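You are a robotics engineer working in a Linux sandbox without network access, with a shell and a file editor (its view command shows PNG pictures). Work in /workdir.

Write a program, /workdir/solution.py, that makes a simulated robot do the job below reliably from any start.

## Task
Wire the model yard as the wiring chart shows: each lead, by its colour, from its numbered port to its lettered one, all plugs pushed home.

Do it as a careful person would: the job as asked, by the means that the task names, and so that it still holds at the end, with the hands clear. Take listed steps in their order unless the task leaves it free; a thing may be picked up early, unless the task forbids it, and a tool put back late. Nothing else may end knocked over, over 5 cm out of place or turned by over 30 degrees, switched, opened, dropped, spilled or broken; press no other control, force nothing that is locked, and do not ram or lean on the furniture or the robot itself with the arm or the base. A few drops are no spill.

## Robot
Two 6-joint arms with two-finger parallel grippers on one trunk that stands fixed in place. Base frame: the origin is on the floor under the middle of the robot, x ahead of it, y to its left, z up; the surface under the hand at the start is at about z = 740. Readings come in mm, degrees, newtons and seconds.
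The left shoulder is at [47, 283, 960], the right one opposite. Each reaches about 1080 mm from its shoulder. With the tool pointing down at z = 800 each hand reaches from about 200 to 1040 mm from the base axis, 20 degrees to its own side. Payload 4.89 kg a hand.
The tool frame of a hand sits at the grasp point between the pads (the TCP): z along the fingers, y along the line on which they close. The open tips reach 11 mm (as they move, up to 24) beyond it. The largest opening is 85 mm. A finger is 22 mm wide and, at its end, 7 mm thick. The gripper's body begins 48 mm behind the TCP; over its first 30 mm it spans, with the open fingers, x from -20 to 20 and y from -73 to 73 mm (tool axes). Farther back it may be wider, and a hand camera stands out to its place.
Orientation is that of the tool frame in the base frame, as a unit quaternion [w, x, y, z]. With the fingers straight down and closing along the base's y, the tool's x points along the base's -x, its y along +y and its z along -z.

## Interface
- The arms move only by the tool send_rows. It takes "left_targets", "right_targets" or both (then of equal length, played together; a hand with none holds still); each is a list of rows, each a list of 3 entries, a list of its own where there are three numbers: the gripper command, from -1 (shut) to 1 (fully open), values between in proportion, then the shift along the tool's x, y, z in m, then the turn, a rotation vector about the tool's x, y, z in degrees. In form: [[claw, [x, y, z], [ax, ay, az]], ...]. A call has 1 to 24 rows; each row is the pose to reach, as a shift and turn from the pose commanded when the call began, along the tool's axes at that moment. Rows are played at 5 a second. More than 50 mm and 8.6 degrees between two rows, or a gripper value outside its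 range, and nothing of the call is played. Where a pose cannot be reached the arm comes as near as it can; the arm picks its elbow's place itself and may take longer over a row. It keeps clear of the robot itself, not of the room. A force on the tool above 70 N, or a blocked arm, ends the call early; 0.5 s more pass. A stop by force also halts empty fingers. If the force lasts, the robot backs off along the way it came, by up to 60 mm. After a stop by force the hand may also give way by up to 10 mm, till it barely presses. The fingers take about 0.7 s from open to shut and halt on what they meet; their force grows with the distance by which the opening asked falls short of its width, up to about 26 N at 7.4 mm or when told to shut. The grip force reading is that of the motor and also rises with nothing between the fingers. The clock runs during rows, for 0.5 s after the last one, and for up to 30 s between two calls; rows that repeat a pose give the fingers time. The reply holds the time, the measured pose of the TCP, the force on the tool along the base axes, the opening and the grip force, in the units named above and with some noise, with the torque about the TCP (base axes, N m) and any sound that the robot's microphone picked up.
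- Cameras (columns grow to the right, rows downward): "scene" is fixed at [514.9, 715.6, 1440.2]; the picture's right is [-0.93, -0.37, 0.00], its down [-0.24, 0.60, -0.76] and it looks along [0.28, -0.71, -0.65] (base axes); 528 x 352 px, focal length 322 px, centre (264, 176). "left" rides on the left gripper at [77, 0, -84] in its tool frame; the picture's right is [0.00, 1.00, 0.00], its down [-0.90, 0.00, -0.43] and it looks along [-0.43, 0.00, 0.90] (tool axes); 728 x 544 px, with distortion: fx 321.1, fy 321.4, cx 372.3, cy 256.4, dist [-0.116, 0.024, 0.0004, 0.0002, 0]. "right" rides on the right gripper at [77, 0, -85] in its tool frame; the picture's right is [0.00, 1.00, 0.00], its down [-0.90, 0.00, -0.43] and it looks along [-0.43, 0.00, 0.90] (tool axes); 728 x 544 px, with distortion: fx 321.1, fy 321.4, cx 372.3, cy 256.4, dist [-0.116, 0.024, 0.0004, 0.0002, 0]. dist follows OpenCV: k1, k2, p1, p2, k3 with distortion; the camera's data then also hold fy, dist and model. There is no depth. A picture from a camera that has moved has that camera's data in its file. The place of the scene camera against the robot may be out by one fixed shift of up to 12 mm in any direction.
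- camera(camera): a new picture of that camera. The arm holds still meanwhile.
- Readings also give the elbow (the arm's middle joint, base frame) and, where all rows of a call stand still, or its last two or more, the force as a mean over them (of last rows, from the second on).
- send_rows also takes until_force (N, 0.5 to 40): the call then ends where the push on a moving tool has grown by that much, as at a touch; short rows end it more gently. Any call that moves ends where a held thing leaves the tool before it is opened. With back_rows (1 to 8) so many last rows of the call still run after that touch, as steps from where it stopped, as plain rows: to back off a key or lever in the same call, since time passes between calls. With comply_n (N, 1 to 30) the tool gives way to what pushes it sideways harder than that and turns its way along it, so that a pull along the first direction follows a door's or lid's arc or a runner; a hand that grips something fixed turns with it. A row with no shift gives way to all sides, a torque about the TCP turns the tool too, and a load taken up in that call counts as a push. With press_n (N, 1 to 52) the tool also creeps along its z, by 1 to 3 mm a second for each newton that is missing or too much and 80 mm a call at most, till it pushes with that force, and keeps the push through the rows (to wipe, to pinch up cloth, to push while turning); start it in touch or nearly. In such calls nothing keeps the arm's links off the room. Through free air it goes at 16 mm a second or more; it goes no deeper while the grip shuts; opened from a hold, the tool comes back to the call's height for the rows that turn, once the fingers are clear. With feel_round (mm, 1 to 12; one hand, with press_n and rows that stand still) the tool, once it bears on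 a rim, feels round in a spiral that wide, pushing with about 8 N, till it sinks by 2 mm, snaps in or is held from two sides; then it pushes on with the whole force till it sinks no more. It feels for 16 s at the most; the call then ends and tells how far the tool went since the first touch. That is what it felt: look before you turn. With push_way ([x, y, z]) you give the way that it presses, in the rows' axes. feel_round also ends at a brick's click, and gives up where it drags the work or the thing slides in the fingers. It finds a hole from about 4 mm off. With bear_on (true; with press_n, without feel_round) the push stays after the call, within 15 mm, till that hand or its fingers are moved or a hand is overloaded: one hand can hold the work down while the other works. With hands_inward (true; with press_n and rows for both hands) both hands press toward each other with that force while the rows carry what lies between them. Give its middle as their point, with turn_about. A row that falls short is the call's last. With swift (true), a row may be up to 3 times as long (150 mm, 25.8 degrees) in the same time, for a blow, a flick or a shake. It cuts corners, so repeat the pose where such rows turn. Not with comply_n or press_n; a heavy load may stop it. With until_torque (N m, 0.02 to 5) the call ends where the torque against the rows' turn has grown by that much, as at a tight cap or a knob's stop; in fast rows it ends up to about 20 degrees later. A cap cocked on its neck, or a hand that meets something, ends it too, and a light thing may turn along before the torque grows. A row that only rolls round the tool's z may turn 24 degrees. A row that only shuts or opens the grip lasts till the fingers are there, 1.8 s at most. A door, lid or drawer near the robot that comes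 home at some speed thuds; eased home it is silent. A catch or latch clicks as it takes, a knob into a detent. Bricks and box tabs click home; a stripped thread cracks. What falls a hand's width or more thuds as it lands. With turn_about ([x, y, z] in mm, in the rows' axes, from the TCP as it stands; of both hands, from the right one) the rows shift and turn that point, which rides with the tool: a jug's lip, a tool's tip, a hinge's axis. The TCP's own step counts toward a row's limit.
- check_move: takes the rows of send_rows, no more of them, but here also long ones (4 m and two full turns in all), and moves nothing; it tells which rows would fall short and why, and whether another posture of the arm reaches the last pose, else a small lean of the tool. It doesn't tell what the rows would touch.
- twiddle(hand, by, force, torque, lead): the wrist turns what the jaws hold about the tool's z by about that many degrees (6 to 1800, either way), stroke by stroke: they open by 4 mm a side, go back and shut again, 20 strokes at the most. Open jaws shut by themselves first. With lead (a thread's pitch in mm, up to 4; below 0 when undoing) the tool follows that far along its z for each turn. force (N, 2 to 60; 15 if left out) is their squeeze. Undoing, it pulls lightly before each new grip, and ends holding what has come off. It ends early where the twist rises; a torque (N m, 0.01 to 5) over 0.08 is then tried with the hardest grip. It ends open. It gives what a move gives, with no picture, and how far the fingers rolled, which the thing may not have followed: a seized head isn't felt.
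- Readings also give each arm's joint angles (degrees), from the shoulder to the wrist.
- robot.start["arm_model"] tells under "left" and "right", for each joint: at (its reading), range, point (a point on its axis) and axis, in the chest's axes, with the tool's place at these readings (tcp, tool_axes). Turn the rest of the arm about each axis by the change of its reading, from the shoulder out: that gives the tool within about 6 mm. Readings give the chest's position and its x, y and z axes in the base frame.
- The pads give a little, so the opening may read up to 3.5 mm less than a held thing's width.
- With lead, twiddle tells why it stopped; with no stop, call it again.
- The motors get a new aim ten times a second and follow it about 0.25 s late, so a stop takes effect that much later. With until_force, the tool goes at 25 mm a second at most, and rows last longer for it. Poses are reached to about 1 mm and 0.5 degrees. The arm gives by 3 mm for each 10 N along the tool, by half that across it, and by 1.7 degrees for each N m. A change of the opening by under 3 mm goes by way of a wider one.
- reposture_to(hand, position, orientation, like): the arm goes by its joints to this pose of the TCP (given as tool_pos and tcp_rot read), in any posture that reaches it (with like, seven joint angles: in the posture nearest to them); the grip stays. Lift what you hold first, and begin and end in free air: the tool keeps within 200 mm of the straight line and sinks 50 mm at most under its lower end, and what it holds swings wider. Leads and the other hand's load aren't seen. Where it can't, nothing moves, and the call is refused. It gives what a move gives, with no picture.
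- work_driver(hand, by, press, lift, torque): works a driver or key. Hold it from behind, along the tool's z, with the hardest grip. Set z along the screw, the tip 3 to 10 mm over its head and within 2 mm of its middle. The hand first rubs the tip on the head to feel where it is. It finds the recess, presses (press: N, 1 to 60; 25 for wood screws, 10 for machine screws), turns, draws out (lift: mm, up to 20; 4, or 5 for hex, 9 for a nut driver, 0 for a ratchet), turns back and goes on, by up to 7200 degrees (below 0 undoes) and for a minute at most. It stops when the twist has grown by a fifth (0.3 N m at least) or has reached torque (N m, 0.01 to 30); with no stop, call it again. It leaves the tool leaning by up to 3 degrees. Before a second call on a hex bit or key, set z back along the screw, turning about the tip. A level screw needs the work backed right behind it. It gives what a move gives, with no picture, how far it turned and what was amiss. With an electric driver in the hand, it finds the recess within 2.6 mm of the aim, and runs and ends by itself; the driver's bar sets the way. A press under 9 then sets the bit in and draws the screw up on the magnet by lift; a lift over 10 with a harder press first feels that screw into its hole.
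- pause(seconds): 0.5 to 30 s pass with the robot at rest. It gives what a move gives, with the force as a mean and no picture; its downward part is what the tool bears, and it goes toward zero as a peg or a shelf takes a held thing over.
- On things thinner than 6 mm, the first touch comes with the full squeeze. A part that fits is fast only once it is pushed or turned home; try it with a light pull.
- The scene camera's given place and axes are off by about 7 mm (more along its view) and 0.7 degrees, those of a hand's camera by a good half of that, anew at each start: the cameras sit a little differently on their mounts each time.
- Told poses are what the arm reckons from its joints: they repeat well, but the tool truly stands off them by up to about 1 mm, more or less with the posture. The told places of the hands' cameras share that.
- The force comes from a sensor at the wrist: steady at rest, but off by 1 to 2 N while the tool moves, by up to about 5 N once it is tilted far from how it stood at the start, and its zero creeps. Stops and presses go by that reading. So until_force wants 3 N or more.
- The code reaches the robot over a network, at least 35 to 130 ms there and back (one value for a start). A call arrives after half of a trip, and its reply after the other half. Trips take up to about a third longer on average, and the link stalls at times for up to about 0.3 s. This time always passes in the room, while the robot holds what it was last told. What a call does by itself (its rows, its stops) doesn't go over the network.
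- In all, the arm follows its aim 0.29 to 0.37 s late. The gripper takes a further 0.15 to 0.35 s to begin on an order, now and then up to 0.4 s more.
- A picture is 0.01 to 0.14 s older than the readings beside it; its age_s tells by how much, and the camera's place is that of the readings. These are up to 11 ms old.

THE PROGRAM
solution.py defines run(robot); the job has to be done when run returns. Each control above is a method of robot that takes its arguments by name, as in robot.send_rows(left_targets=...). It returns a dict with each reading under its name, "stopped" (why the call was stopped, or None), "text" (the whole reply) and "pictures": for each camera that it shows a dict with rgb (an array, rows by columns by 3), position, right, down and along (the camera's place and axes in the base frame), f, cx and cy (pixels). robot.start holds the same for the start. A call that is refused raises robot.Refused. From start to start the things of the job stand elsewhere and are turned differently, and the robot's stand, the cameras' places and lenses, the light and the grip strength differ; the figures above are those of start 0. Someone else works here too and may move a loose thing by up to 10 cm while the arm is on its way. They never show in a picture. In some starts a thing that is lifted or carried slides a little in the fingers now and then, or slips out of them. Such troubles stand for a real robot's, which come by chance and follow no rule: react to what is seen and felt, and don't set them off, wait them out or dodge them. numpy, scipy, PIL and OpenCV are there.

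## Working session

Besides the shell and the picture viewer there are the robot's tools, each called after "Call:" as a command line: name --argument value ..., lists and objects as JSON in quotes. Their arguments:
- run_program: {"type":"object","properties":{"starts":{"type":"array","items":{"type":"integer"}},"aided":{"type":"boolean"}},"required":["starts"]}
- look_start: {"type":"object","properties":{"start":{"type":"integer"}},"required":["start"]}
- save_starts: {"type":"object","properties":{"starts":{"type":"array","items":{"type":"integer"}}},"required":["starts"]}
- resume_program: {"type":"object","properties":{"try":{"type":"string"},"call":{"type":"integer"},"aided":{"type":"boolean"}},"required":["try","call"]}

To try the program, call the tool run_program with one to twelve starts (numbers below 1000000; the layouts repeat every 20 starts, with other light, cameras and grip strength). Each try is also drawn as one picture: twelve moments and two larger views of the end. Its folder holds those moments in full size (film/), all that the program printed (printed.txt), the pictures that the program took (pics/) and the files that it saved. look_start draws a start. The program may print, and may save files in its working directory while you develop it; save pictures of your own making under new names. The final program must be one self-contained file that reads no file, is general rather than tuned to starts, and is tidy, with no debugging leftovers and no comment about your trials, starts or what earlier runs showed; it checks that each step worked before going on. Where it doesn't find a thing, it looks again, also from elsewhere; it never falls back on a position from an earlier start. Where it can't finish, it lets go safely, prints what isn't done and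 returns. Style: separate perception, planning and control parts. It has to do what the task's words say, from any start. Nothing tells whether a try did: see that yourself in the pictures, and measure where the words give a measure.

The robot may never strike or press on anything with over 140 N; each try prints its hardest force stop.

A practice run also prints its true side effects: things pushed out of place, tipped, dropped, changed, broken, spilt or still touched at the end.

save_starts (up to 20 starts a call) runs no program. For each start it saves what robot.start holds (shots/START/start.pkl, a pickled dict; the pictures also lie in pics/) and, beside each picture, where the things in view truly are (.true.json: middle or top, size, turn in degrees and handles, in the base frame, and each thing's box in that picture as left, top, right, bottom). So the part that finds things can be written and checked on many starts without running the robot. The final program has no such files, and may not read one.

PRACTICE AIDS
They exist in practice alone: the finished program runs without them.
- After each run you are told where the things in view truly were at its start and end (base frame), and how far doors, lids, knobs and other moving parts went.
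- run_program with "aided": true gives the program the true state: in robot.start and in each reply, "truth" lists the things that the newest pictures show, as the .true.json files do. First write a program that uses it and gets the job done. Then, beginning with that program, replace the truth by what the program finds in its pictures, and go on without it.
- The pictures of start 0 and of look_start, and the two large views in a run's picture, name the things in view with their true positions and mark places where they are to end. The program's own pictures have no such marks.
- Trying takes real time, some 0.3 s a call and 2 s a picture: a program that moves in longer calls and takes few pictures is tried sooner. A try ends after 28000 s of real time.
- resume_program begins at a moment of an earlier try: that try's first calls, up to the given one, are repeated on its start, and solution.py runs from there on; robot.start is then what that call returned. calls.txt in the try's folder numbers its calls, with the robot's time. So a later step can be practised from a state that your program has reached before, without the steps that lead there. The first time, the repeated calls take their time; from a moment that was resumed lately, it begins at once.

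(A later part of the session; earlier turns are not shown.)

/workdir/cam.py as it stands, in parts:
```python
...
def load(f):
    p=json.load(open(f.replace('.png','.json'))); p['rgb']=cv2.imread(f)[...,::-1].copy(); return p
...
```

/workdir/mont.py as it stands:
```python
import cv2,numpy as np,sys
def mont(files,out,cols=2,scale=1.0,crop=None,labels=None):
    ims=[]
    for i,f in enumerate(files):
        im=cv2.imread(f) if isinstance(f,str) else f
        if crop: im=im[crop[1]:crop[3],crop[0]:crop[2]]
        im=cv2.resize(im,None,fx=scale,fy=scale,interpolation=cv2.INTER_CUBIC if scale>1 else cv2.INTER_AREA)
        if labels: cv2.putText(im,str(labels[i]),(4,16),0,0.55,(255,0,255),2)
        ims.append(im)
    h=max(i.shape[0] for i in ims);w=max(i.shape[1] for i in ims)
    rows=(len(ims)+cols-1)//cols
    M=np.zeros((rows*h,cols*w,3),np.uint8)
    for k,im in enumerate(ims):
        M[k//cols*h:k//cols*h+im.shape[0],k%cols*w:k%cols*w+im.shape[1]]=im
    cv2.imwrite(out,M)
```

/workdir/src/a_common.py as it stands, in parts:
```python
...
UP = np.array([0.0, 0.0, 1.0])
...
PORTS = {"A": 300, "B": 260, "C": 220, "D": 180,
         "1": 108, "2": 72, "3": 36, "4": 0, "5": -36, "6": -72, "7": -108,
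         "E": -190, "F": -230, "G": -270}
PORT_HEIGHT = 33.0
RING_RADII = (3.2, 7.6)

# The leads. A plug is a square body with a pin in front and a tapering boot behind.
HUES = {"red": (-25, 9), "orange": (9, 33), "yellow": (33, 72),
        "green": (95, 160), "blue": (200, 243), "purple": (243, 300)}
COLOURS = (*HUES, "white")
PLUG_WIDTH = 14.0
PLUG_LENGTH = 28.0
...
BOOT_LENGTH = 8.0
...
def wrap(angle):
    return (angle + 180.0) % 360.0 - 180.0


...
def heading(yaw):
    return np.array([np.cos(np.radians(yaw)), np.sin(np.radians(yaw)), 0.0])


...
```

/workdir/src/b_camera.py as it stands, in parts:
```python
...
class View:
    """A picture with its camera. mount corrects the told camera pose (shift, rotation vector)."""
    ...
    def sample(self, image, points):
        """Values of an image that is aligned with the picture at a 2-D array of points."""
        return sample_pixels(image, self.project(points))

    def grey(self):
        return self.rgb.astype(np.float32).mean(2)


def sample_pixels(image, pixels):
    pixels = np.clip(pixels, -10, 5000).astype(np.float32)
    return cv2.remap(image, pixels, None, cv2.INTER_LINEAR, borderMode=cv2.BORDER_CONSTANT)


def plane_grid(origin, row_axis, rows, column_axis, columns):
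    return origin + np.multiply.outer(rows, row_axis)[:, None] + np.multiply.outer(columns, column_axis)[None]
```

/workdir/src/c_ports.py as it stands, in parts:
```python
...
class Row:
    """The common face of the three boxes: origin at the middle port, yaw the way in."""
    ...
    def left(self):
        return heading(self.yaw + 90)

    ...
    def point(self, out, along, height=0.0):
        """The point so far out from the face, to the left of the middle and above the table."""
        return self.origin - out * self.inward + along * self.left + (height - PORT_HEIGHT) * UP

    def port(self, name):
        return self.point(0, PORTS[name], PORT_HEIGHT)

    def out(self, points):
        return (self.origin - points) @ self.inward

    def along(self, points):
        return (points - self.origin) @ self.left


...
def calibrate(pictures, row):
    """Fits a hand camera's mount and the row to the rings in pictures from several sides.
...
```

View /workdir/v/a.png

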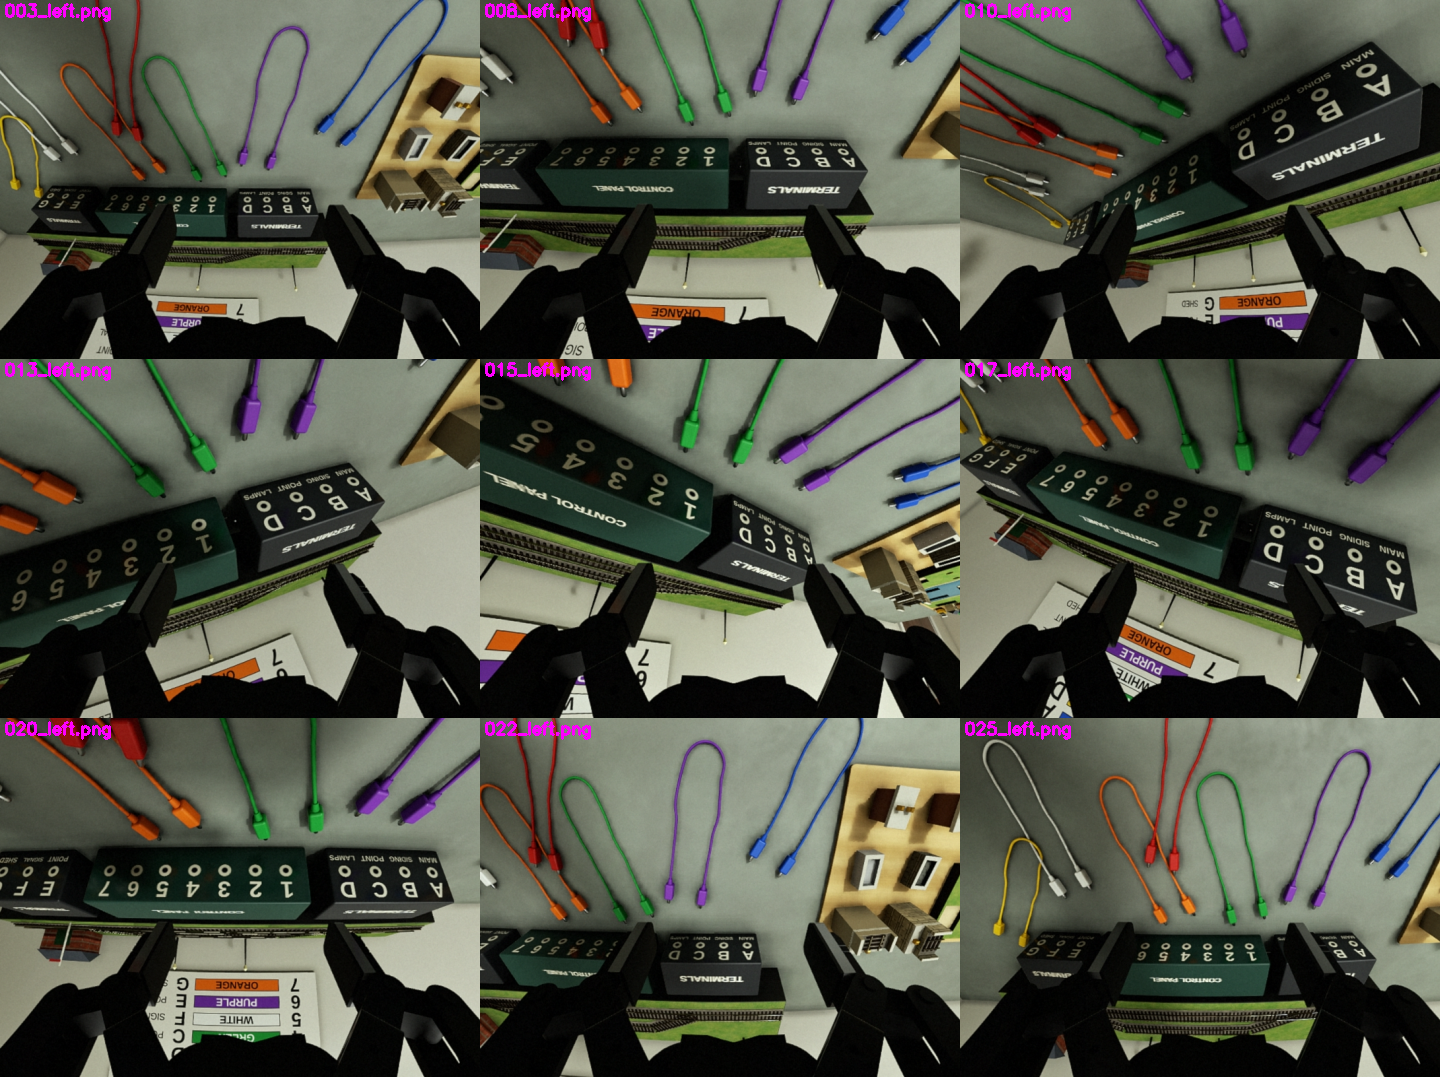

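```bash
cd /workdir && cat > src/d_chart.py <<'EOF'
# ---- colours --------------------------------------------------------------------------

def ramp(values, low, high):
    return np.clip((values - low) / (high - low), 0, 1)


def disc(diameter):
    size = int(diameter) | 1
    return cv2.getStructuringElement(cv2.MORPH_ELLIPSE, (size, size))


def balanced(rgb):
    """The picture with the grey of its background made neutral."""
    image = cv2.GaussianBlur(rgb.astype(np.float32), (0, 0), 0.5)
    pixels = image[::4, ::4].reshape(-1, 3)
    dull = pixels[(pixels.min(1) > 0.6 * pixels.max(1)) & (pixels.min(1) > 35) & (pixels.max(1) < 235)]
    cast = np.median(dull / dull.mean(1, keepdims=True), axis=0) if len(dull) > 100 else np.ones(3)
    return (image / cast).astype(np.float32)


def hue_evidence(image):
    """For each colour but white, how surely each pixel of a balanced image shows it (0 to 1)."""
    hue, saturation, value = cv2.split(cv2.cvtColor(image, cv2.COLOR_RGB2HSV))
    vivid = ramp(saturation, 0.25, 0.6) * ramp(saturation * value, 8, 20)
    return {name: vivid * (np.abs(wrap(hue - (low + high) / 2)) <= (high - low) / 2)
            for name, (low, high) in HUES.items()}


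# ---- the chart ------------------------------------------------------------------------

def glyph(ink):
    """The biggest bright mark of a patch at a standard size, as a unit vector."""
    level = ramp(ink, np.median(ink), np.percentile(ink, 98) + 1e-3).astype(np.float32)
    marks, count = ndimage.label(level > 0.45, np.ones((3, 3)))
    if count == 0:
        return np.zeros(24 * 24)
    mark = marks == 1 + np.argmax(np.bincount(marks.ravel())[1:])
    rows, columns = np.nonzero(mark)
    span = np.linspace(-0.65, 0.65, 24) * (np.ptp(rows) + 1)
    grid = np.meshgrid(span + (columns.min() + columns.max()) / 2, span + (rows.min() + rows.max()) / 2)
    shape = sample_pixels(level * cv2.dilate(mark.astype(np.uint8), disc(5)), np.stack(grid, -1))
    shape = cv2.GaussianBlur(shape, (0, 0), 0.8).ravel()
    return (shape - shape.mean()) / (np.linalg.norm(shape - shape.mean()) + 1e-9)


def port_label(view, row, name):
    """The glyph that is printed over a port."""
    rise, shift = np.arange(38.0, 10.0, -0.4), np.arange(15.0, -15.0, -0.4)
    return glyph(view.sample(view.grey(), plane_grid(row.port(name), UP, rise, row.left, shift)))


def colour_bars(image):
    """The (column, line, width) of each coloured bar in an upright picture of the chart."""
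    bars = {}
    for name, evidence in hue_evidence(image).items():
        mask = cv2.morphologyEx((evidence > 0.5).astype(np.uint8), cv2.MORPH_CLOSE, np.ones((5, 21)))
        for x, y, width, height, area in sorted(cv2.connectedComponentsWithStats(mask)[2][1:], key=lambda s: s[4]):
            if width > 60 and 4.5 < width / height < 11 and area > 0.65 * width * height:
                bars[name] = (x + width / 2, y + height / 2, width)
    return bars


def read_chart(view, row, labels):
    """Each colour's (numbered port, lettered port), or None if the chart can't be read.

    The glyphs beside the chart's bars are matched with the labels over the ports.
    """
    wall = plane_grid(row.point(-200, 0), UP, np.arange(520, 0, -0.6), row.left, np.arange(360, -360, -0.6))
    image = view.sample(balanced(view.rgb), wall)
    bars = colour_bars(image)
    if len(bars) < len(HUES):
        return None
    columns, lines, widths = np.array(list(bars.values())).T
    width, pitch = np.median(widths), np.median(np.diff(np.sort(lines)))
    ink = -image.mean(2)

    def match(places, side, names):
        marks = [glyph(cv2.getRectSubPix(ink, (int(0.25 * width), int(1.1 * pitch)), (x + side * width, y)))
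                 for x, y in places]
        likeness = np.array(marks) @ np.array([labels[name] for name in names]).T
        chosen = linear_sum_assignment(-likeness)
        return [names[k] for k in chosen[1]], likeness[chosen].min()

    best_likeness, wiring = 0.7, None
    for line in np.r_[lines + pitch, lines.min() - pitch]:
        if np.abs(lines - line).min() > 0.6 * pitch:
            places = [*zip(columns, lines), (np.median(columns), line)]
            numbers, number_likeness = match(places, -0.67, [name for name in PORTS if name.isdigit()])
            letters, letter_likeness = match(places, 0.66, [name for name in PORTS if name.isalpha()])
            if min(number_likeness, letter_likeness) > best_likeness:
                best_likeness = min(number_likeness, letter_likeness)
                wiring = dict(zip([*bars, "white"], zip(numbers, letters)))
    return wiring


EOF
cat > src/e_leads.py <<'EOF'
EOF
cat src/[a-m]_*.py > sol.py
cat > t_chart.py <<'EOF'
import glob, sol as S
from sol import *
from cam import load
from mont import mont
np.set_printoptions(precision=2,suppress=True,linewidth=170)
rows={0:(790,0),7:(740,50),15:(890,50),10:(740,-100)}
L={}
for st,(x,y) in rows.items():
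  labels={}
  for side in('left','right'):
    fs=sorted(glob.glob(f'runs/003_start{st}/pics/*{side}.png'))[2:8]
    pics=[load(f) for f in fs]
    m,row,mis=calibrate(pics,Row(np.array([x,y,773.]),0))
    for n,a in PORTS.items():
        if (a>=0)==(side=='left'): labels[n]=port_label(View(pics[-1],m),row,n)
  L[st]=labels
mont([np.dstack([(255*ramp(g.reshape(24,24),g.min(),g.max())).astype('u1')]*3) for l in L.values() for g in l.values()],'v/a.png',14,3)
og=S.linear_sum_assignment
def spy(c):
    r=og(c); best=-c[r]; d=-c.copy(); d[r]=-1; print('   ',best,(best-d.max(1)).min().round(2)); return r
S.linear_sum_assignment=spy
for k,s in enumerate((21,22,24,25,30,36,37,39)):
    t=open(f'runs/005_start{s}/printed.txt').read().split('[')[1].split(']')[0]
    row=Row(np.array(eval('['+t+']')),0)
    print(s,read_chart(View(load(f'runs/005_start{s}/pics/017_right.png')),row,list(L.values())[k%4]))
EOF
python t_chart.py
```

```text
    [0.99 0.99 0.99 0.99 0.99 0.99 0.27] -0.06
    [0.97 0.99 0.98 0.98 0.99 0.97 0.3 ] -0.06
    [0.99 0.99 0.99 0.99 0.99 0.99 0.95] 0.08
    [0.97 0.99 0.98 0.98 0.99 0.97 0.97] 0.09
    [0.99 0.99 0.99 0.99 0.99 0.99 0.67] -0.04
    [0.97 0.99 0.98 0.98 0.99 0.97 0.75] -0.01
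21 {'red': ('1', 'B'), 'orange': ('7', 'G'), 'yellow': ('3', 'D'), 'green': ('4', 'C'), 'blue': ('2', 'A'), 'purple': ('6', 'E'), 'white': ('5', 'F')}
22 None
    [0.99 0.98 0.97 0.98 0.99 0.93 0.36] -0.07
    [0.98 0.96 0.99 0.99 0.99 0.99 0.33] -0.02
    [0.99 0.98 0.97 0.98 0.99 0.99 0.96] 0.07
    [0.98 0.96 0.99 0.99 0.99 0.99 0.95] 0.12
    [0.99 0.98 0.97 0.98 0.99 0.99 0.35] -0.37
    [0.98 0.96 0.99 0.99 0.99 0.99 0.62] -0.1
24 {'red': ('1', 'B'), 'orange': ('7', 'G'), 'yellow': ('3', 'D'), 'green': ('4', 'C'), 'blue': ('2', 'A'), 'purple': ('6', 'E'), 'white': ('5', 'F')}
    [0.97 1.   0.98 0.98 0.98 0.98 0.27] -0.09
    [0.99 1.   0.94 0.99 0.99 0.98 0.28] -0.11
    [0.97 1.   0.98 0.98 0.98 0.98 0.98] 0.09
    [0.99 1.   0.94 0.99 0.99 0.98 0.97] 0.1
    [0.97 1.   0.98 0.98 0.98 0.98 0.44] -0.01
    [0.99 1.   0.94 0.99 0.99 0.98 0.75] -0.04
25 {'red': ('1', 'B'), 'orange': ('7', 'G'), 'yellow': ('3', 'D'), 'green': ('4', 'C'), 'blue': ('2', 'A'), 'purple': ('6', 'E'), 'white': ('5', 'F')}
    [0.61 0.99 0.99 0.99 0.98 0.99 0.14] -0.21
    [0.99 0.97 0.98 0.99 1.   0.98 0.27] -0.06
    [0.35 0.99 0.99 0.99 0.98 0.99 0.97] -0.29
    [0.99 0.97 0.98 0.99 1.   0.98 0.98] 0.07
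    [0.61 0.99 0.99 0.99 0.98 0.99 0.82] -0.02
    [0.99 0.97 0.98 0.99 1.   0.98 0.69] -0.06
30 None
    [0.98 0.99 0.98 0.99 0.98 0.92 0.35] -0.07
    [0.97 0.97 0.99 0.98 0.99 0.97 0.36] -0.02
    [0.98 0.99 0.98 0.99 0.98 0.98 0.98] 0.07
    [0.97 0.97 0.99 0.98 0.99 0.97 0.96] 0.08
    [0.98 0.99 0.98 0.99 0.98 0.98 0.43] 0.06
    [0.97 0.97 0.99 0.98 0.99 0.97 0.61] -0.13
36 {'red': ('1', 'B'), 'orange': ('7', 'G'), 'yellow': ('3', 'D'), 'green': ('4', 'C'), 'blue': ('2', 'A'), 'purple': ('6', 'E'), 'white': ('5', 'F')}
    [0.99 0.99 0.98 0.99 0.99 0.99 0.28] -0.04
    [0.99 0.99 0.98 0.99 1.   0.98 0.33] -0.02
    [0.99 0.99 0.98 0.99 0.99 0.99 0.98] 0.06
    [0.99 0.99 0.98 0.99 1.   0.98 0.95] 0.08
    [0.99 0.99 0.98 0.99 0.99 0.99 0.35] -0.34
    [0.99 0.99 0.98 0.99 1.   0.98 0.8 ] 0.05
37 {'red': ('1', 'B'), 'orange': ('7', 'G'), 'yellow': ('3', 'D'), 'green': ('4', 'C'), 'blue': ('2', 'A'), 'purple': ('6', 'E'), 'white': ('5', 'F')}
    [0.98 0.99 0.99 0.99 0.99 0.9  0.34] -0.08
    [0.99 0.98 0.98 0.98 0.99 0.99 0.29] -0.1
    [0.98 0.99 0.99 0.99 0.99 0.98 0.98] 0.08
    [0.99 0.98 0.98 0.98 0.99 0.99 0.95] 0.08
    [0.55 0.99 0.99 0.99 0.99 0.98 0.7 ] -0.43
    [0.99 0.98 0.98 0.98 0.99 0.99 0.75] -0.03
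39 {'red': ('1', 'B'), 'orange': ('7', 'G'), 'yellow': ('3', 'D'), 'green': ('4', 'C'), 'blue': ('2', 'A'), 'purple': ('6', 'E'), 'white': ('5', 'F')}
```

View /workdir/v/a.png

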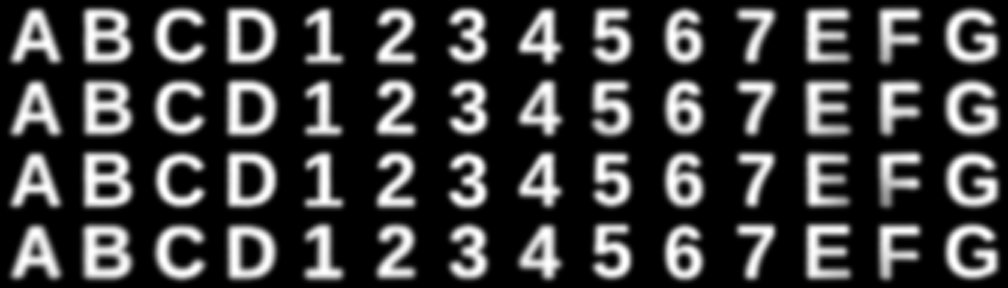

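```bash
cd /workdir && cat > t.py <<'EOF'
from sol import *
from cam import load
from mont import mont
ims=[]
for s in (22,30):
    t=open(f'runs/005_start{s}/printed.txt').read().split('[')[1].split(']')[0]
    row=Row(np.array(eval('['+t+']')),0); view=View(load(f'runs/005_start{s}/pics/017_right.png'))
    wall = plane_grid(row.point(-200, 0), UP, np.arange(520, 0, -0.6), row.left, np.arange(360, -360, -0.6))
    image = view.sample(balanced(view.rgb), wall); print(colour_bars(image))
    ims.append(np.clip(image,0,255).astype('u1')[...,::-1].copy())
mont(ims,'v/a.png',2,0.6)
EOF
python t.py
```

```text
{'red': (np.float64(535.0), np.float64(273.0), np.int32(258)), 'orange': (np.float64(533.5), np.float64(571.5), np.int32(259)), 'yellow': (np.float64(534.5), np.float64(372.0), np.int32(259)), 'blue': (np.float64(534.5), np.float64(322.5), np.int32(257)), 'purple': (np.float64(533.0), np.float64(521.5), np.int32(256))}
{'red': (np.float64(537.0), np.float64(268.0), np.int32(258)), 'orange': (np.float64(537.5), np.float64(564.0), np.int32(257)), 'yellow': (np.float64(537.0), np.float64(367.0), np.int32(258)), 'green': (np.float64(537.0), np.float64(416.5), np.int32(254)), 'blue': (np.float64(537.5), np.float64(317.0), np.int32(257)), 'purple': (np.float64(537.5), np.float64(514.5), np.int32(255))}
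```

View /workdir/v/a.png

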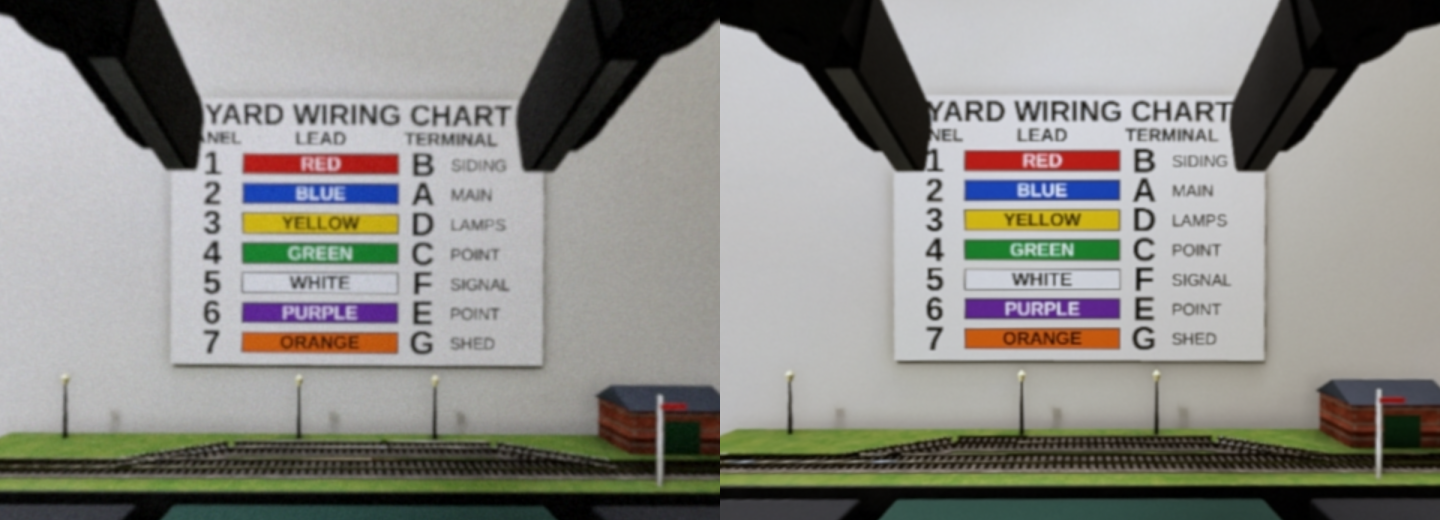

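```bash
cd /workdir && sed -i 's/np.ones((5, 21)))/np.ones((1, 151)))/' src/d_chart.py && cat > src/e_leads.py <<'EOF'
# ---- the leads ------------------------------------------------------------------------

@dataclass
class Plug:
    """A plug that lies on the table: the middle of its body and the heading of its pin."""
    colour: str
    centre: np.ndarray
    yaw: float
    likeness: float


def smoothed(values, weights, sigma):
    small = [cv2.resize(a.astype(np.float32), None, fx=0.25, fy=0.25, interpolation=cv2.INTER_AREA)
             for a in (values * weights, weights)]
    total, weight = (cv2.GaussianBlur(a, (0, 0), sigma / 4) for a in small)
    return cv2.resize(total / (weight + 1e-4), values.shape[::-1])


def white_evidence(image, bare):
    """How surely each cell shows a white thing, by how much lighter it is than the table round it."""
    grey = image.min(2)
    lift = (grey + 10) / (smoothed(grey, bare, 18) + 10)
    lift = (grey + 10) / (smoothed(grey, bare & (lift > 0.85) & (lift < 1.1), 12) + 10)
    return ramp(lift, 1.08, 1.24) * ramp(grey / (image.max(2) + 1), 0.65, 0.78)


def plug_template():
    ahead, aside = np.abs(np.mgrid[-32:27, -14:15]).astype(float)
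    ahead[:32] *= -1
    half_width = np.interp(ahead, np.array([-BOOT_LENGTH - 1, -BOOT_LENGTH, -1, 0]) - PLUG_LENGTH / 2,
                           [2.5, 3.5, 5, PLUG_WIDTH / 2 + 1])
    shape = (aside <= half_width) & (ahead <= PLUG_LENGTH / 2 + 1)
    return cv2.GaussianBlur(shape.astype(np.float32), (0, 0), 1.0)


class TableMap:
    """The table from above, a cell a mm. Lines run out from the face of the boxes, columns to the left."""
    HEIGHT = 5.0

    def __init__(self, views, row, outs=(-90, 530), alongs=(-590, 590)):
        self.row = row
        self.outs, self.alongs = np.arange(*outs, dtype=float), np.arange(*alongs, dtype=float)
        self.grid = plane_grid(row.point(0, 0, self.HEIGHT), -row.inward, self.outs, row.left, self.alongs)
        nearest = np.argmin([np.linalg.norm(self.grid - view.centre, axis=-1) for view in views], axis=0)
        self.image = np.zeros(self.grid.shape, np.float32)
        self.evidence = {colour: np.zeros(self.grid.shape[:2], np.float32) for colour in COLOURS}
        self.boxes = ((self.outs[:, None] < 6) & (self.alongs > min(PORTS.values()) - BOX_MARGIN)
                      & (self.alongs < max(PORTS.values()) + BOX_MARGIN)) | (self.outs[:, None] < -YARD_GAP)
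        for k, view in enumerate(views):
            image = view.sample(balanced(view.rgb), self.grid)
            evidence = hue_evidence(image)
            grey = image.min(2)
            bare = (sum(evidence.values()) < 0.05) & (grey > 0.4 * np.median(grey[grey > 20])) & ~self.boxes
            evidence["white"] = white_evidence(image, bare)
            self.image[nearest == k] = image[nearest == k]
            for colour in COLOURS:
                self.evidence[colour][nearest == k] = evidence[colour][nearest == k]
        self.scenery = self.boxes | self.bulky_things()
        for evidence in self.evidence.values():
            evidence[self.scenery] = 0

    def bulky_things(self):
        """Where coloured things stand that are far too wide for a lead."""
        vivid = (sum(self.evidence[colour] for colour in HUES) > 0.15) & ~self.boxes
        wide = cv2.morphologyEx(vivid.astype(np.uint8), cv2.MORPH_OPEN, disc(31))
        bulky = np.zeros(vivid.shape, np.uint8)
        for outline in cv2.findContours(cv2.dilate(wide, disc(81)), cv2.RETR_EXTERNAL, cv2.CHAIN_APPROX_SIMPLE)[0]:
            cv2.fillConvexPoly(bulky, cv2.convexHull(outline), 1)
        return cv2.erode(bulky, disc(69)) > 0

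    def cell(self, points):
        """The (column, line) of points."""
        return np.stack([self.row.along(points) - self.alongs[0], self.row.out(points) - self.outs[0]], -1)

    def patch(self, layer, centre, yaw, ahead, aside):
        """A layer's values at so many mm ahead of and beside a point, as seen along a heading."""
        points = plane_grid(centre, heading(yaw), np.asarray(ahead), heading(yaw + 90), np.asarray(aside))
        return sample_pixels(layer.astype(np.float32, copy=False), self.cell(points))

    def fit_plug(self, colour, guess, yaws, reach):
        template, best = plug_template(), None
        ahead, aside = np.arange(-32 - reach, 27 + reach), np.arange(-14 - reach, 15 + reach)
        for yaw in yaws:
            patch = self.patch(self.evidence[colour], guess, yaw, ahead, aside)
            _, likeness, _, (j, i) = cv2.minMaxLoc(cv2.matchTemplate(patch, template, cv2.TM_CCOEFF_NORMED))
            if best is None or likeness > best.likeness:
                centre = guess + (i - reach) * heading(yaw) + (j - reach) * heading(yaw + 90)
                best = Plug(colour, centre, wrap(yaw), likeness)
        return best

    def plugs(self, colour):
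        """The plugs of a colour that show, the surest first."""
        mass = cv2.GaussianBlur(self.evidence[colour], (0, 0), 5.0)
        peaks = np.argwhere((mass == cv2.dilate(mass, disc(13))) & (mass > 0.5))
        found = []
        for i, j in sorted(peaks, key=lambda p: -mass[tuple(p)])[:8]:
            rough = self.fit_plug(colour, self.grid[i, j], np.arange(0, 360, 10), 9)
            found.append(self.fit_plug(colour, rough.centre, rough.yaw + np.arange(-8, 9, 2), 2))
        plugs = []
        for plug in sorted(found, key=lambda p: -p.likeness):
            if plug.likeness > 0.6 and all(np.linalg.norm(plug.centre - p.centre) > PLUG_WIDTH for p in plugs):
                plug.centre[2] = self.row.table + PLUG_WIDTH / 2
                plugs.append(plug)
        return plugs


EOF
python - <<'EOF'
s=open('/workdir/src/a_common.py').read()
s=s.replace('RING_RADII = (3.2, 7.6)\n','RING_RADII = (3.2, 7.6)\nBOX_MARGIN = 32.0      # from an outer port to the end of its box\nYARD_GAP = 65.0        # from the face of the boxes back to the yard\n')
open('/workdir/src/a_common.py','w').write(s)
EOF
cat src/[a-m]_*.py > sol.py
cat > dbg.py <<'EOF'
import cv2,numpy as np
BGR={'red':(0,0,255),'orange':(0,130,255),'yellow':(0,230,230),'green':(0,200,0),'blue':(255,80,0),'purple':(220,0,160),'white':(255,255,255)}
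def draw(m,plugs=(),marks=()):
    from sol import heading
    a=np.clip(m.image,0,255).astype('u1')[...,::-1].copy()
    b=np.zeros(a.shape,'f4')
    for c,e in m.evidence.items(): b+=e[...,None]*np.array(BGR[c])
    b[m.scenery]=60; b=np.clip(b,0,255).astype('u1')
    for im in(a,b):
      for p in plugs:
        h,l=heading(p.yaw),heading(p.yaw+90)
        q=m.cell(np.array([p.centre+h*u+l*v for u,v in[(-14,-7),(14,-7),(24,0),(14,7),(-14,7)]]))
        cv2.polylines(im,[np.round(q*16).astype('i4')],True,(255,255,0),1,cv2.LINE_AA,4)
      for pt,yaw in marks:
        q=m.cell(np.array([pt+heading(yaw+90)*15,pt-heading(yaw+90)*15]))
        cv2.polylines(im,[np.round(q*16).astype('i4')],False,(255,0,255),2,cv2.LINE_AA,4)
    return a[:,::-1].copy(),b[:,::-1].copy()
EOF
cat > t.py <<'EOF'
from sol import *
from cam import load
from mont import mont
from dbg import draw
import time,sys
ims=[]
for s in map(int,sys.argv[1:]):
    t=open(f'runs/005_start{s}/printed.txt').read().split('[')[1].split(']')[0]
    o=np.array(eval('['+t+']'))
    row=Row(np.array([round((o[0]-40)/50)*50+40,round(o[1]/50)*50,773.]),0)
    t0=time.time()
    m=TableMap([View(load(f'runs/005_start{s}/pics/{n}.png')) for n in('008_left','009_right')],row);t1=time.time()
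    P=[p for c in COLOURS for p in m.plugs(c)]
    print(s,round(t1-t0,1),round(time.time()-t1,1),[(p.colour[:2],round(p.likeness,2)) for p in P])
    ims+=draw(m,P)
mont(ims,'v/a.png',2,0.65)
EOF
python t.py 21 22 25
```

```text
21 0.8 0.5 [('re', 0.96), ('re', 0.95), ('or', 0.84), ('or', 0.62), ('ye', 0.94), ('ye', 0.93), ('gr', 0.95), ('bl', 0.97), ('bl', 0.9), ('pu', 0.93), ('pu', 0.93), ('wh', 0.92), ('wh', 0.92), ('wh', 0.62), ('wh', 0.61)]
22 0.8 0.5 [('re', 0.95), ('re', 0.95), ('or', 0.88), ('or', 0.83), ('ye', 0.9), ('ye', 0.9), ('gr', 0.96), ('gr', 0.94), ('bl', 0.98), ('bl', 0.98), ('pu', 0.94), ('pu', 0.91), ('wh', 0.97), ('wh', 0.95), ('wh', 0.76)]
25 0.7 0.6 [('re', 0.92), ('re', 0.91), ('or', 0.87), ('or', 0.84), ('or', 0.61), ('ye', 0.93), ('ye', 0.92), ('gr', 0.95), ('gr', 0.94), ('bl', 0.97), ('bl', 0.97), ('pu', 0.93), ('pu', 0.91), ('wh', 0.95), ('wh', 0.95)]
```

View /workdir/v/a.png

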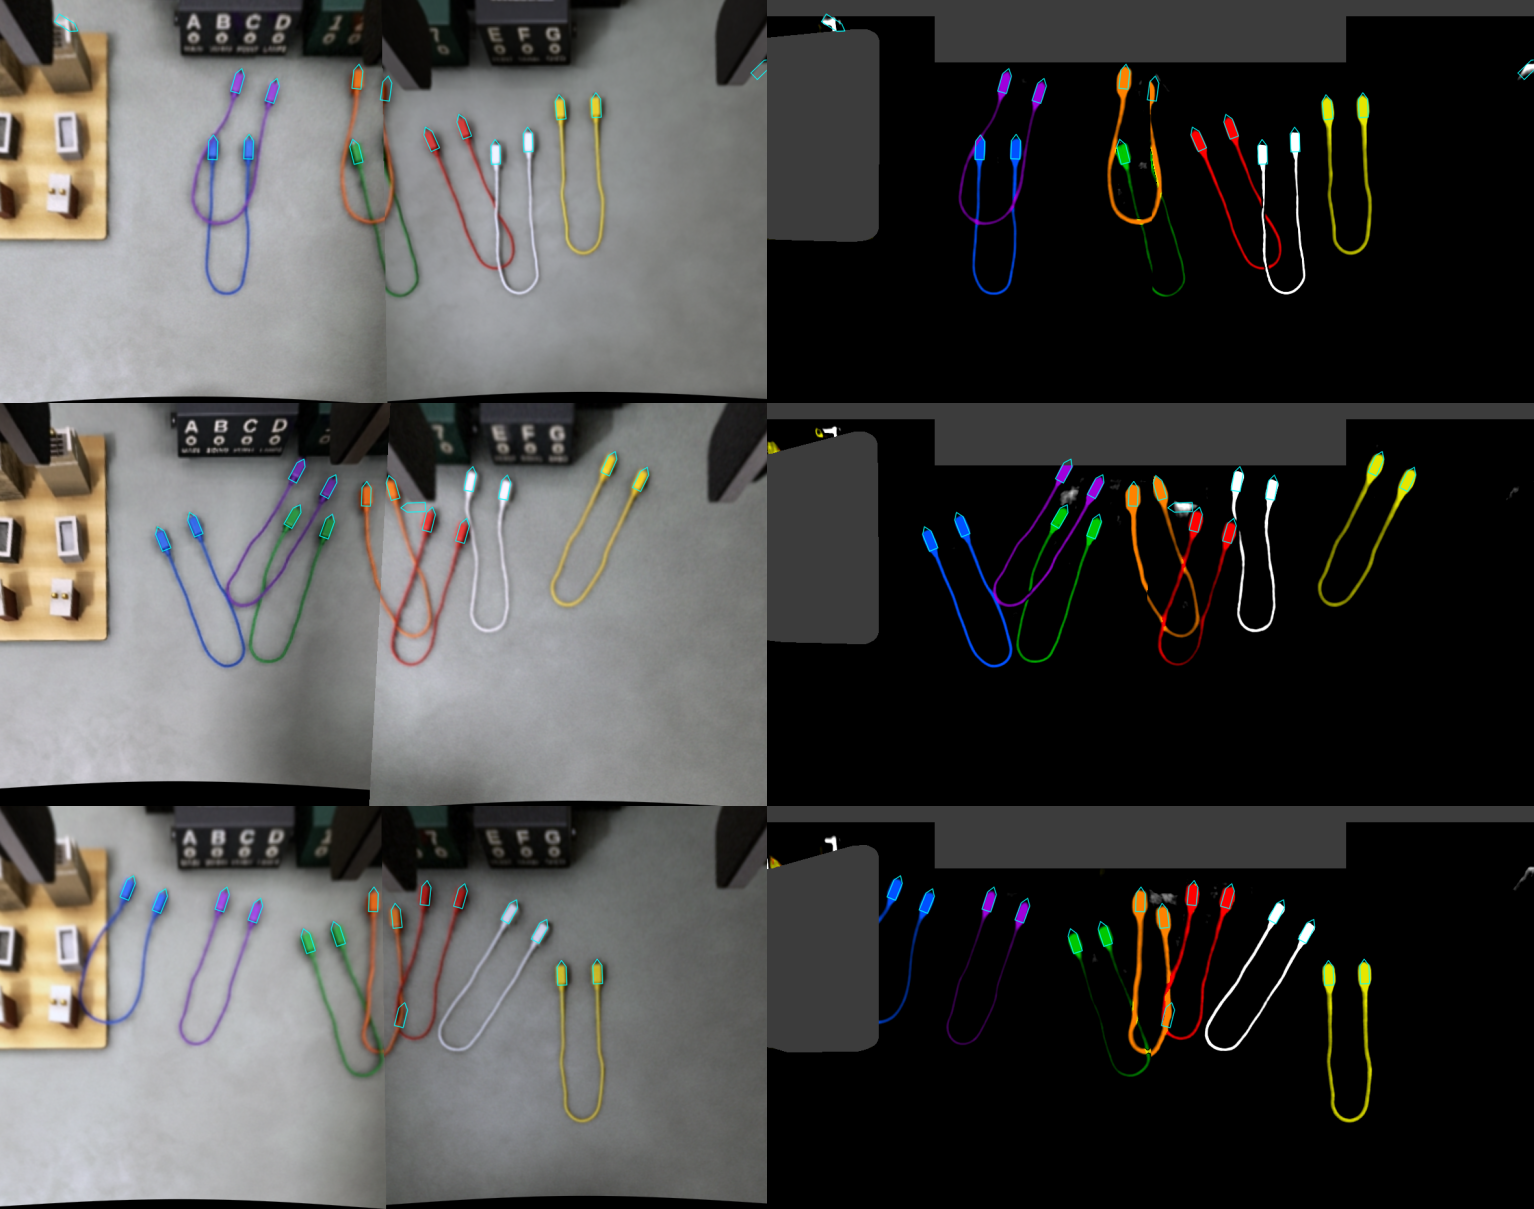

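```bash
cd /workdir && python - <<'EOF'
s=open('src/d_chart.py').read()
a=s.index('def balanced(rgb):'); b=s.index('# ---- the chart')
s=s[:a]+'''def balanced(rgb):
    """The picture divided by the dull colour of its background."""
    image = cv2.GaussianBlur(rgb.astype(np.float32), (0, 0), 0.5)
    pixels = image[::4, ::4].reshape(-1, 3)
    dull = pixels[(pixels.min(1) > 0.6 * pixels.max(1)) & (pixels.min(1) > 35)]
    if len(dull) < 100:
        return image / 128
    return image / (np.median(dull / dull.mean(1, keepdims=True), axis=0) * np.median(dull)).astype(np.float32)


def standing_out(strength, faint, plain):
    """1 where the strength is over half that of the strongest place near by, unless that is faint."""
    peak = cv2.dilate(strength, disc(11))
    return ramp(strength / (peak + 1e-6), 0.3, 0.65) * ramp(peak, faint, plain)


def hue_evidence(image):
    """For each colour but white, how surely each pixel of a balanced image shows it (0 to 1)."""
    hue, saturation, value = cv2.split(cv2.cvtColor(image, cv2.COLOR_RGB2HSV))
    chroma = saturation * value
    vivid = standing_out(chroma, 0.14, 0.24)
    return {name: vivid * (np.abs(wrap(hue - (low + high) / 2)) <= (high - low) / 2)
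            for name, (low, high) in HUES.items()}


'''+s[b:]
open('src/d_chart.py','w').write(s)
s=open('src/e_leads.py').read()
a=s.index('def smoothed('); b=s.index('def plug_template')
s=s[:a]+'''def local_mean(image, chosen, sigma):
    """The mean colour of the chosen cells round each cell."""
    layers = np.dstack([image, np.ones_like(image[..., 0])]) * chosen[..., None]
    small = cv2.resize(layers, None, fx=0.25, fy=0.25, interpolation=cv2.INTER_AREA)
    small = cv2.GaussianBlur(small, (0, 0), sigma / 4) + 1e-3
    return cv2.resize(small[..., :3] / small[..., 3:], chosen.shape[::-1])


def against_table(image, allowed):
    """A balanced image divided by the colour that the bare table has round each cell."""
    bare = allowed & (image.min(2) > 0.7 * image.max(2)) & (image.min(2) > 0.3)
    for sigma in (20, 14, 12):
        relative = image / local_mean(image, bare, sigma)
        bare &= (relative.min(2) > 0.8) & (relative.max(2) < 1.15)
    return relative


def colour_evidence(image):
    evidence = hue_evidence(image)
    grey = image.min(2)
    evidence["white"] = standing_out((grey - 1) * (grey > 0.75 * image.max(2)), 0.1, 0.18)
    return evidence


'''+s[b:]
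s=s.replace('''            image = view.sample(balanced(view.rgb), self.grid)
            evidence = hue_evidence(image)
            grey = image.min(2)
            bare = (sum(evidence.values()) < 0.05) & (grey > 0.4 * np.median(grey[grey > 20])) & ~self.boxes
            evidence["white"] = white_evidence(image, bare)
            self.image[nearest == k] = image[nearest == k]
            for colour in COLOURS:
                self.evidence[colour][nearest == k] = evidence[colour][nearest == k]
''','''            image = against_table(view.sample(balanced(view.rgb), self.grid), ~self.boxes)
            self.image[nearest == k] = image[nearest == k]
        self.evidence = colour_evidence(self.image)
''').replace('''        self.evidence = {colour: np.zeros(self.grid.shape[:2], np.float32) for colour in COLOURS}
''','')
open('src/e_leads.py','w').write(s)
s=open('dbg.py').read().replace("np.clip(m.image,0,255)","np.clip(m.image*140,0,255)");open('dbg.py','w').write(s)
EOF
cat src/[a-m]_*.py > sol.py; python t.py 21 22 25; python t_chart.py | grep -v '^ '
```

```text
21 1.2 0.6 [('re', 0.94), ('re', 0.94), ('or', 0.95), ('ye', 0.95), ('ye', 0.94), ('gr', 0.96), ('bl', 0.96), ('bl', 0.87), ('pu', 0.93), ('pu', 0.93), ('wh', 0.86), ('wh', 0.86), ('wh', 0.72), ('wh', 0.61)]
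22 1.1 0.8 [('re', 0.96), ('re', 0.96), ('or', 0.95), ('or', 0.94), ('ye', 0.96), ('ye', 0.94), ('gr', 0.94), ('gr', 0.93), ('bl', 0.97), ('bl', 0.95), ('pu', 0.93), ('pu', 0.86), ('wh', 0.9), ('wh', 0.89), ('wh', 0.82), ('wh', 0.82)]
25 1.1 1.0 [('re', 0.96), ('re', 0.96), ('or', 0.96), ('or', 0.95), ('or', 0.64), ('or', 0.64), ('ye', 0.96), ('ye', 0.96), ('gr', 0.96), ('gr', 0.96), ('gr', 0.64), ('gr', 0.64), ('bl', 0.95), ('bl', 0.94), ('bl', 0.79), ('bl', 0.77), ('pu', 0.93), ('pu', 0.92), ('wh', 0.88), ('wh', 0.88)]
21 {'red': ('1', 'B'), 'orange': ('7', 'G'), 'yellow': ('3', 'D'), 'green': ('4', 'C'), 'blue': ('2', 'A'), 'purple': ('6', 'E'), 'white': ('5', 'F')}
22 {'red': ('1', 'B'), 'orange': ('7', 'G'), 'yellow': ('3', 'D'), 'green': ('4', 'C'), 'blue': ('2', 'A'), 'purple': ('6', 'E'), 'white': ('5', 'F')}
24 {'red': ('1', 'B'), 'orange': ('7', 'G'), 'yellow': ('3', 'D'), 'green': ('4', 'C'), 'blue': ('2', 'A'), 'purple': ('6', 'E'), 'white': ('5', 'F')}
25 {'red': ('1', 'B'), 'orange': ('7', 'G'), 'yellow': ('3', 'D'), 'green': ('4', 'C'), 'blue': ('2', 'A'), 'purple': ('6', 'E'), 'white': ('5', 'F')}
30 None
36 {'red': ('1', 'B'), 'orange': ('7', 'G'), 'yellow': ('3', 'D'), 'green': ('4', 'C'), 'blue': ('2', 'A'), 'purple': ('6', 'E'), 'white': ('5', 'F')}
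37 {'red': ('1', 'B'), 'orange': ('7', 'G'), 'yellow': ('3', 'D'), 'green': ('4', 'C'), 'blue': ('2', 'A'), 'purple': ('6', 'E'), 'white': ('5', 'F')}
39 {'red': ('1', 'B'), 'orange': ('7', 'G'), 'yellow': ('3', 'D'), 'green': ('4', 'C'), 'blue': ('2', 'A'), 'purple': ('6', 'E'), 'white': ('5', 'F')}
```

View /workdir/v/a.png

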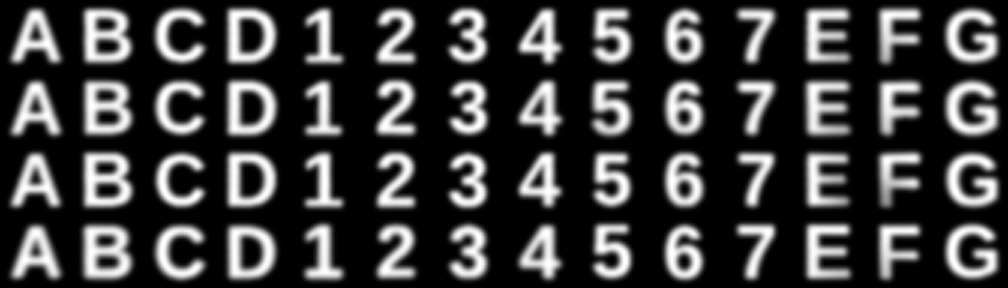

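```bash
cd /workdir && python t.py 21 22 25 >/dev/null
```

```text
(no output)
```

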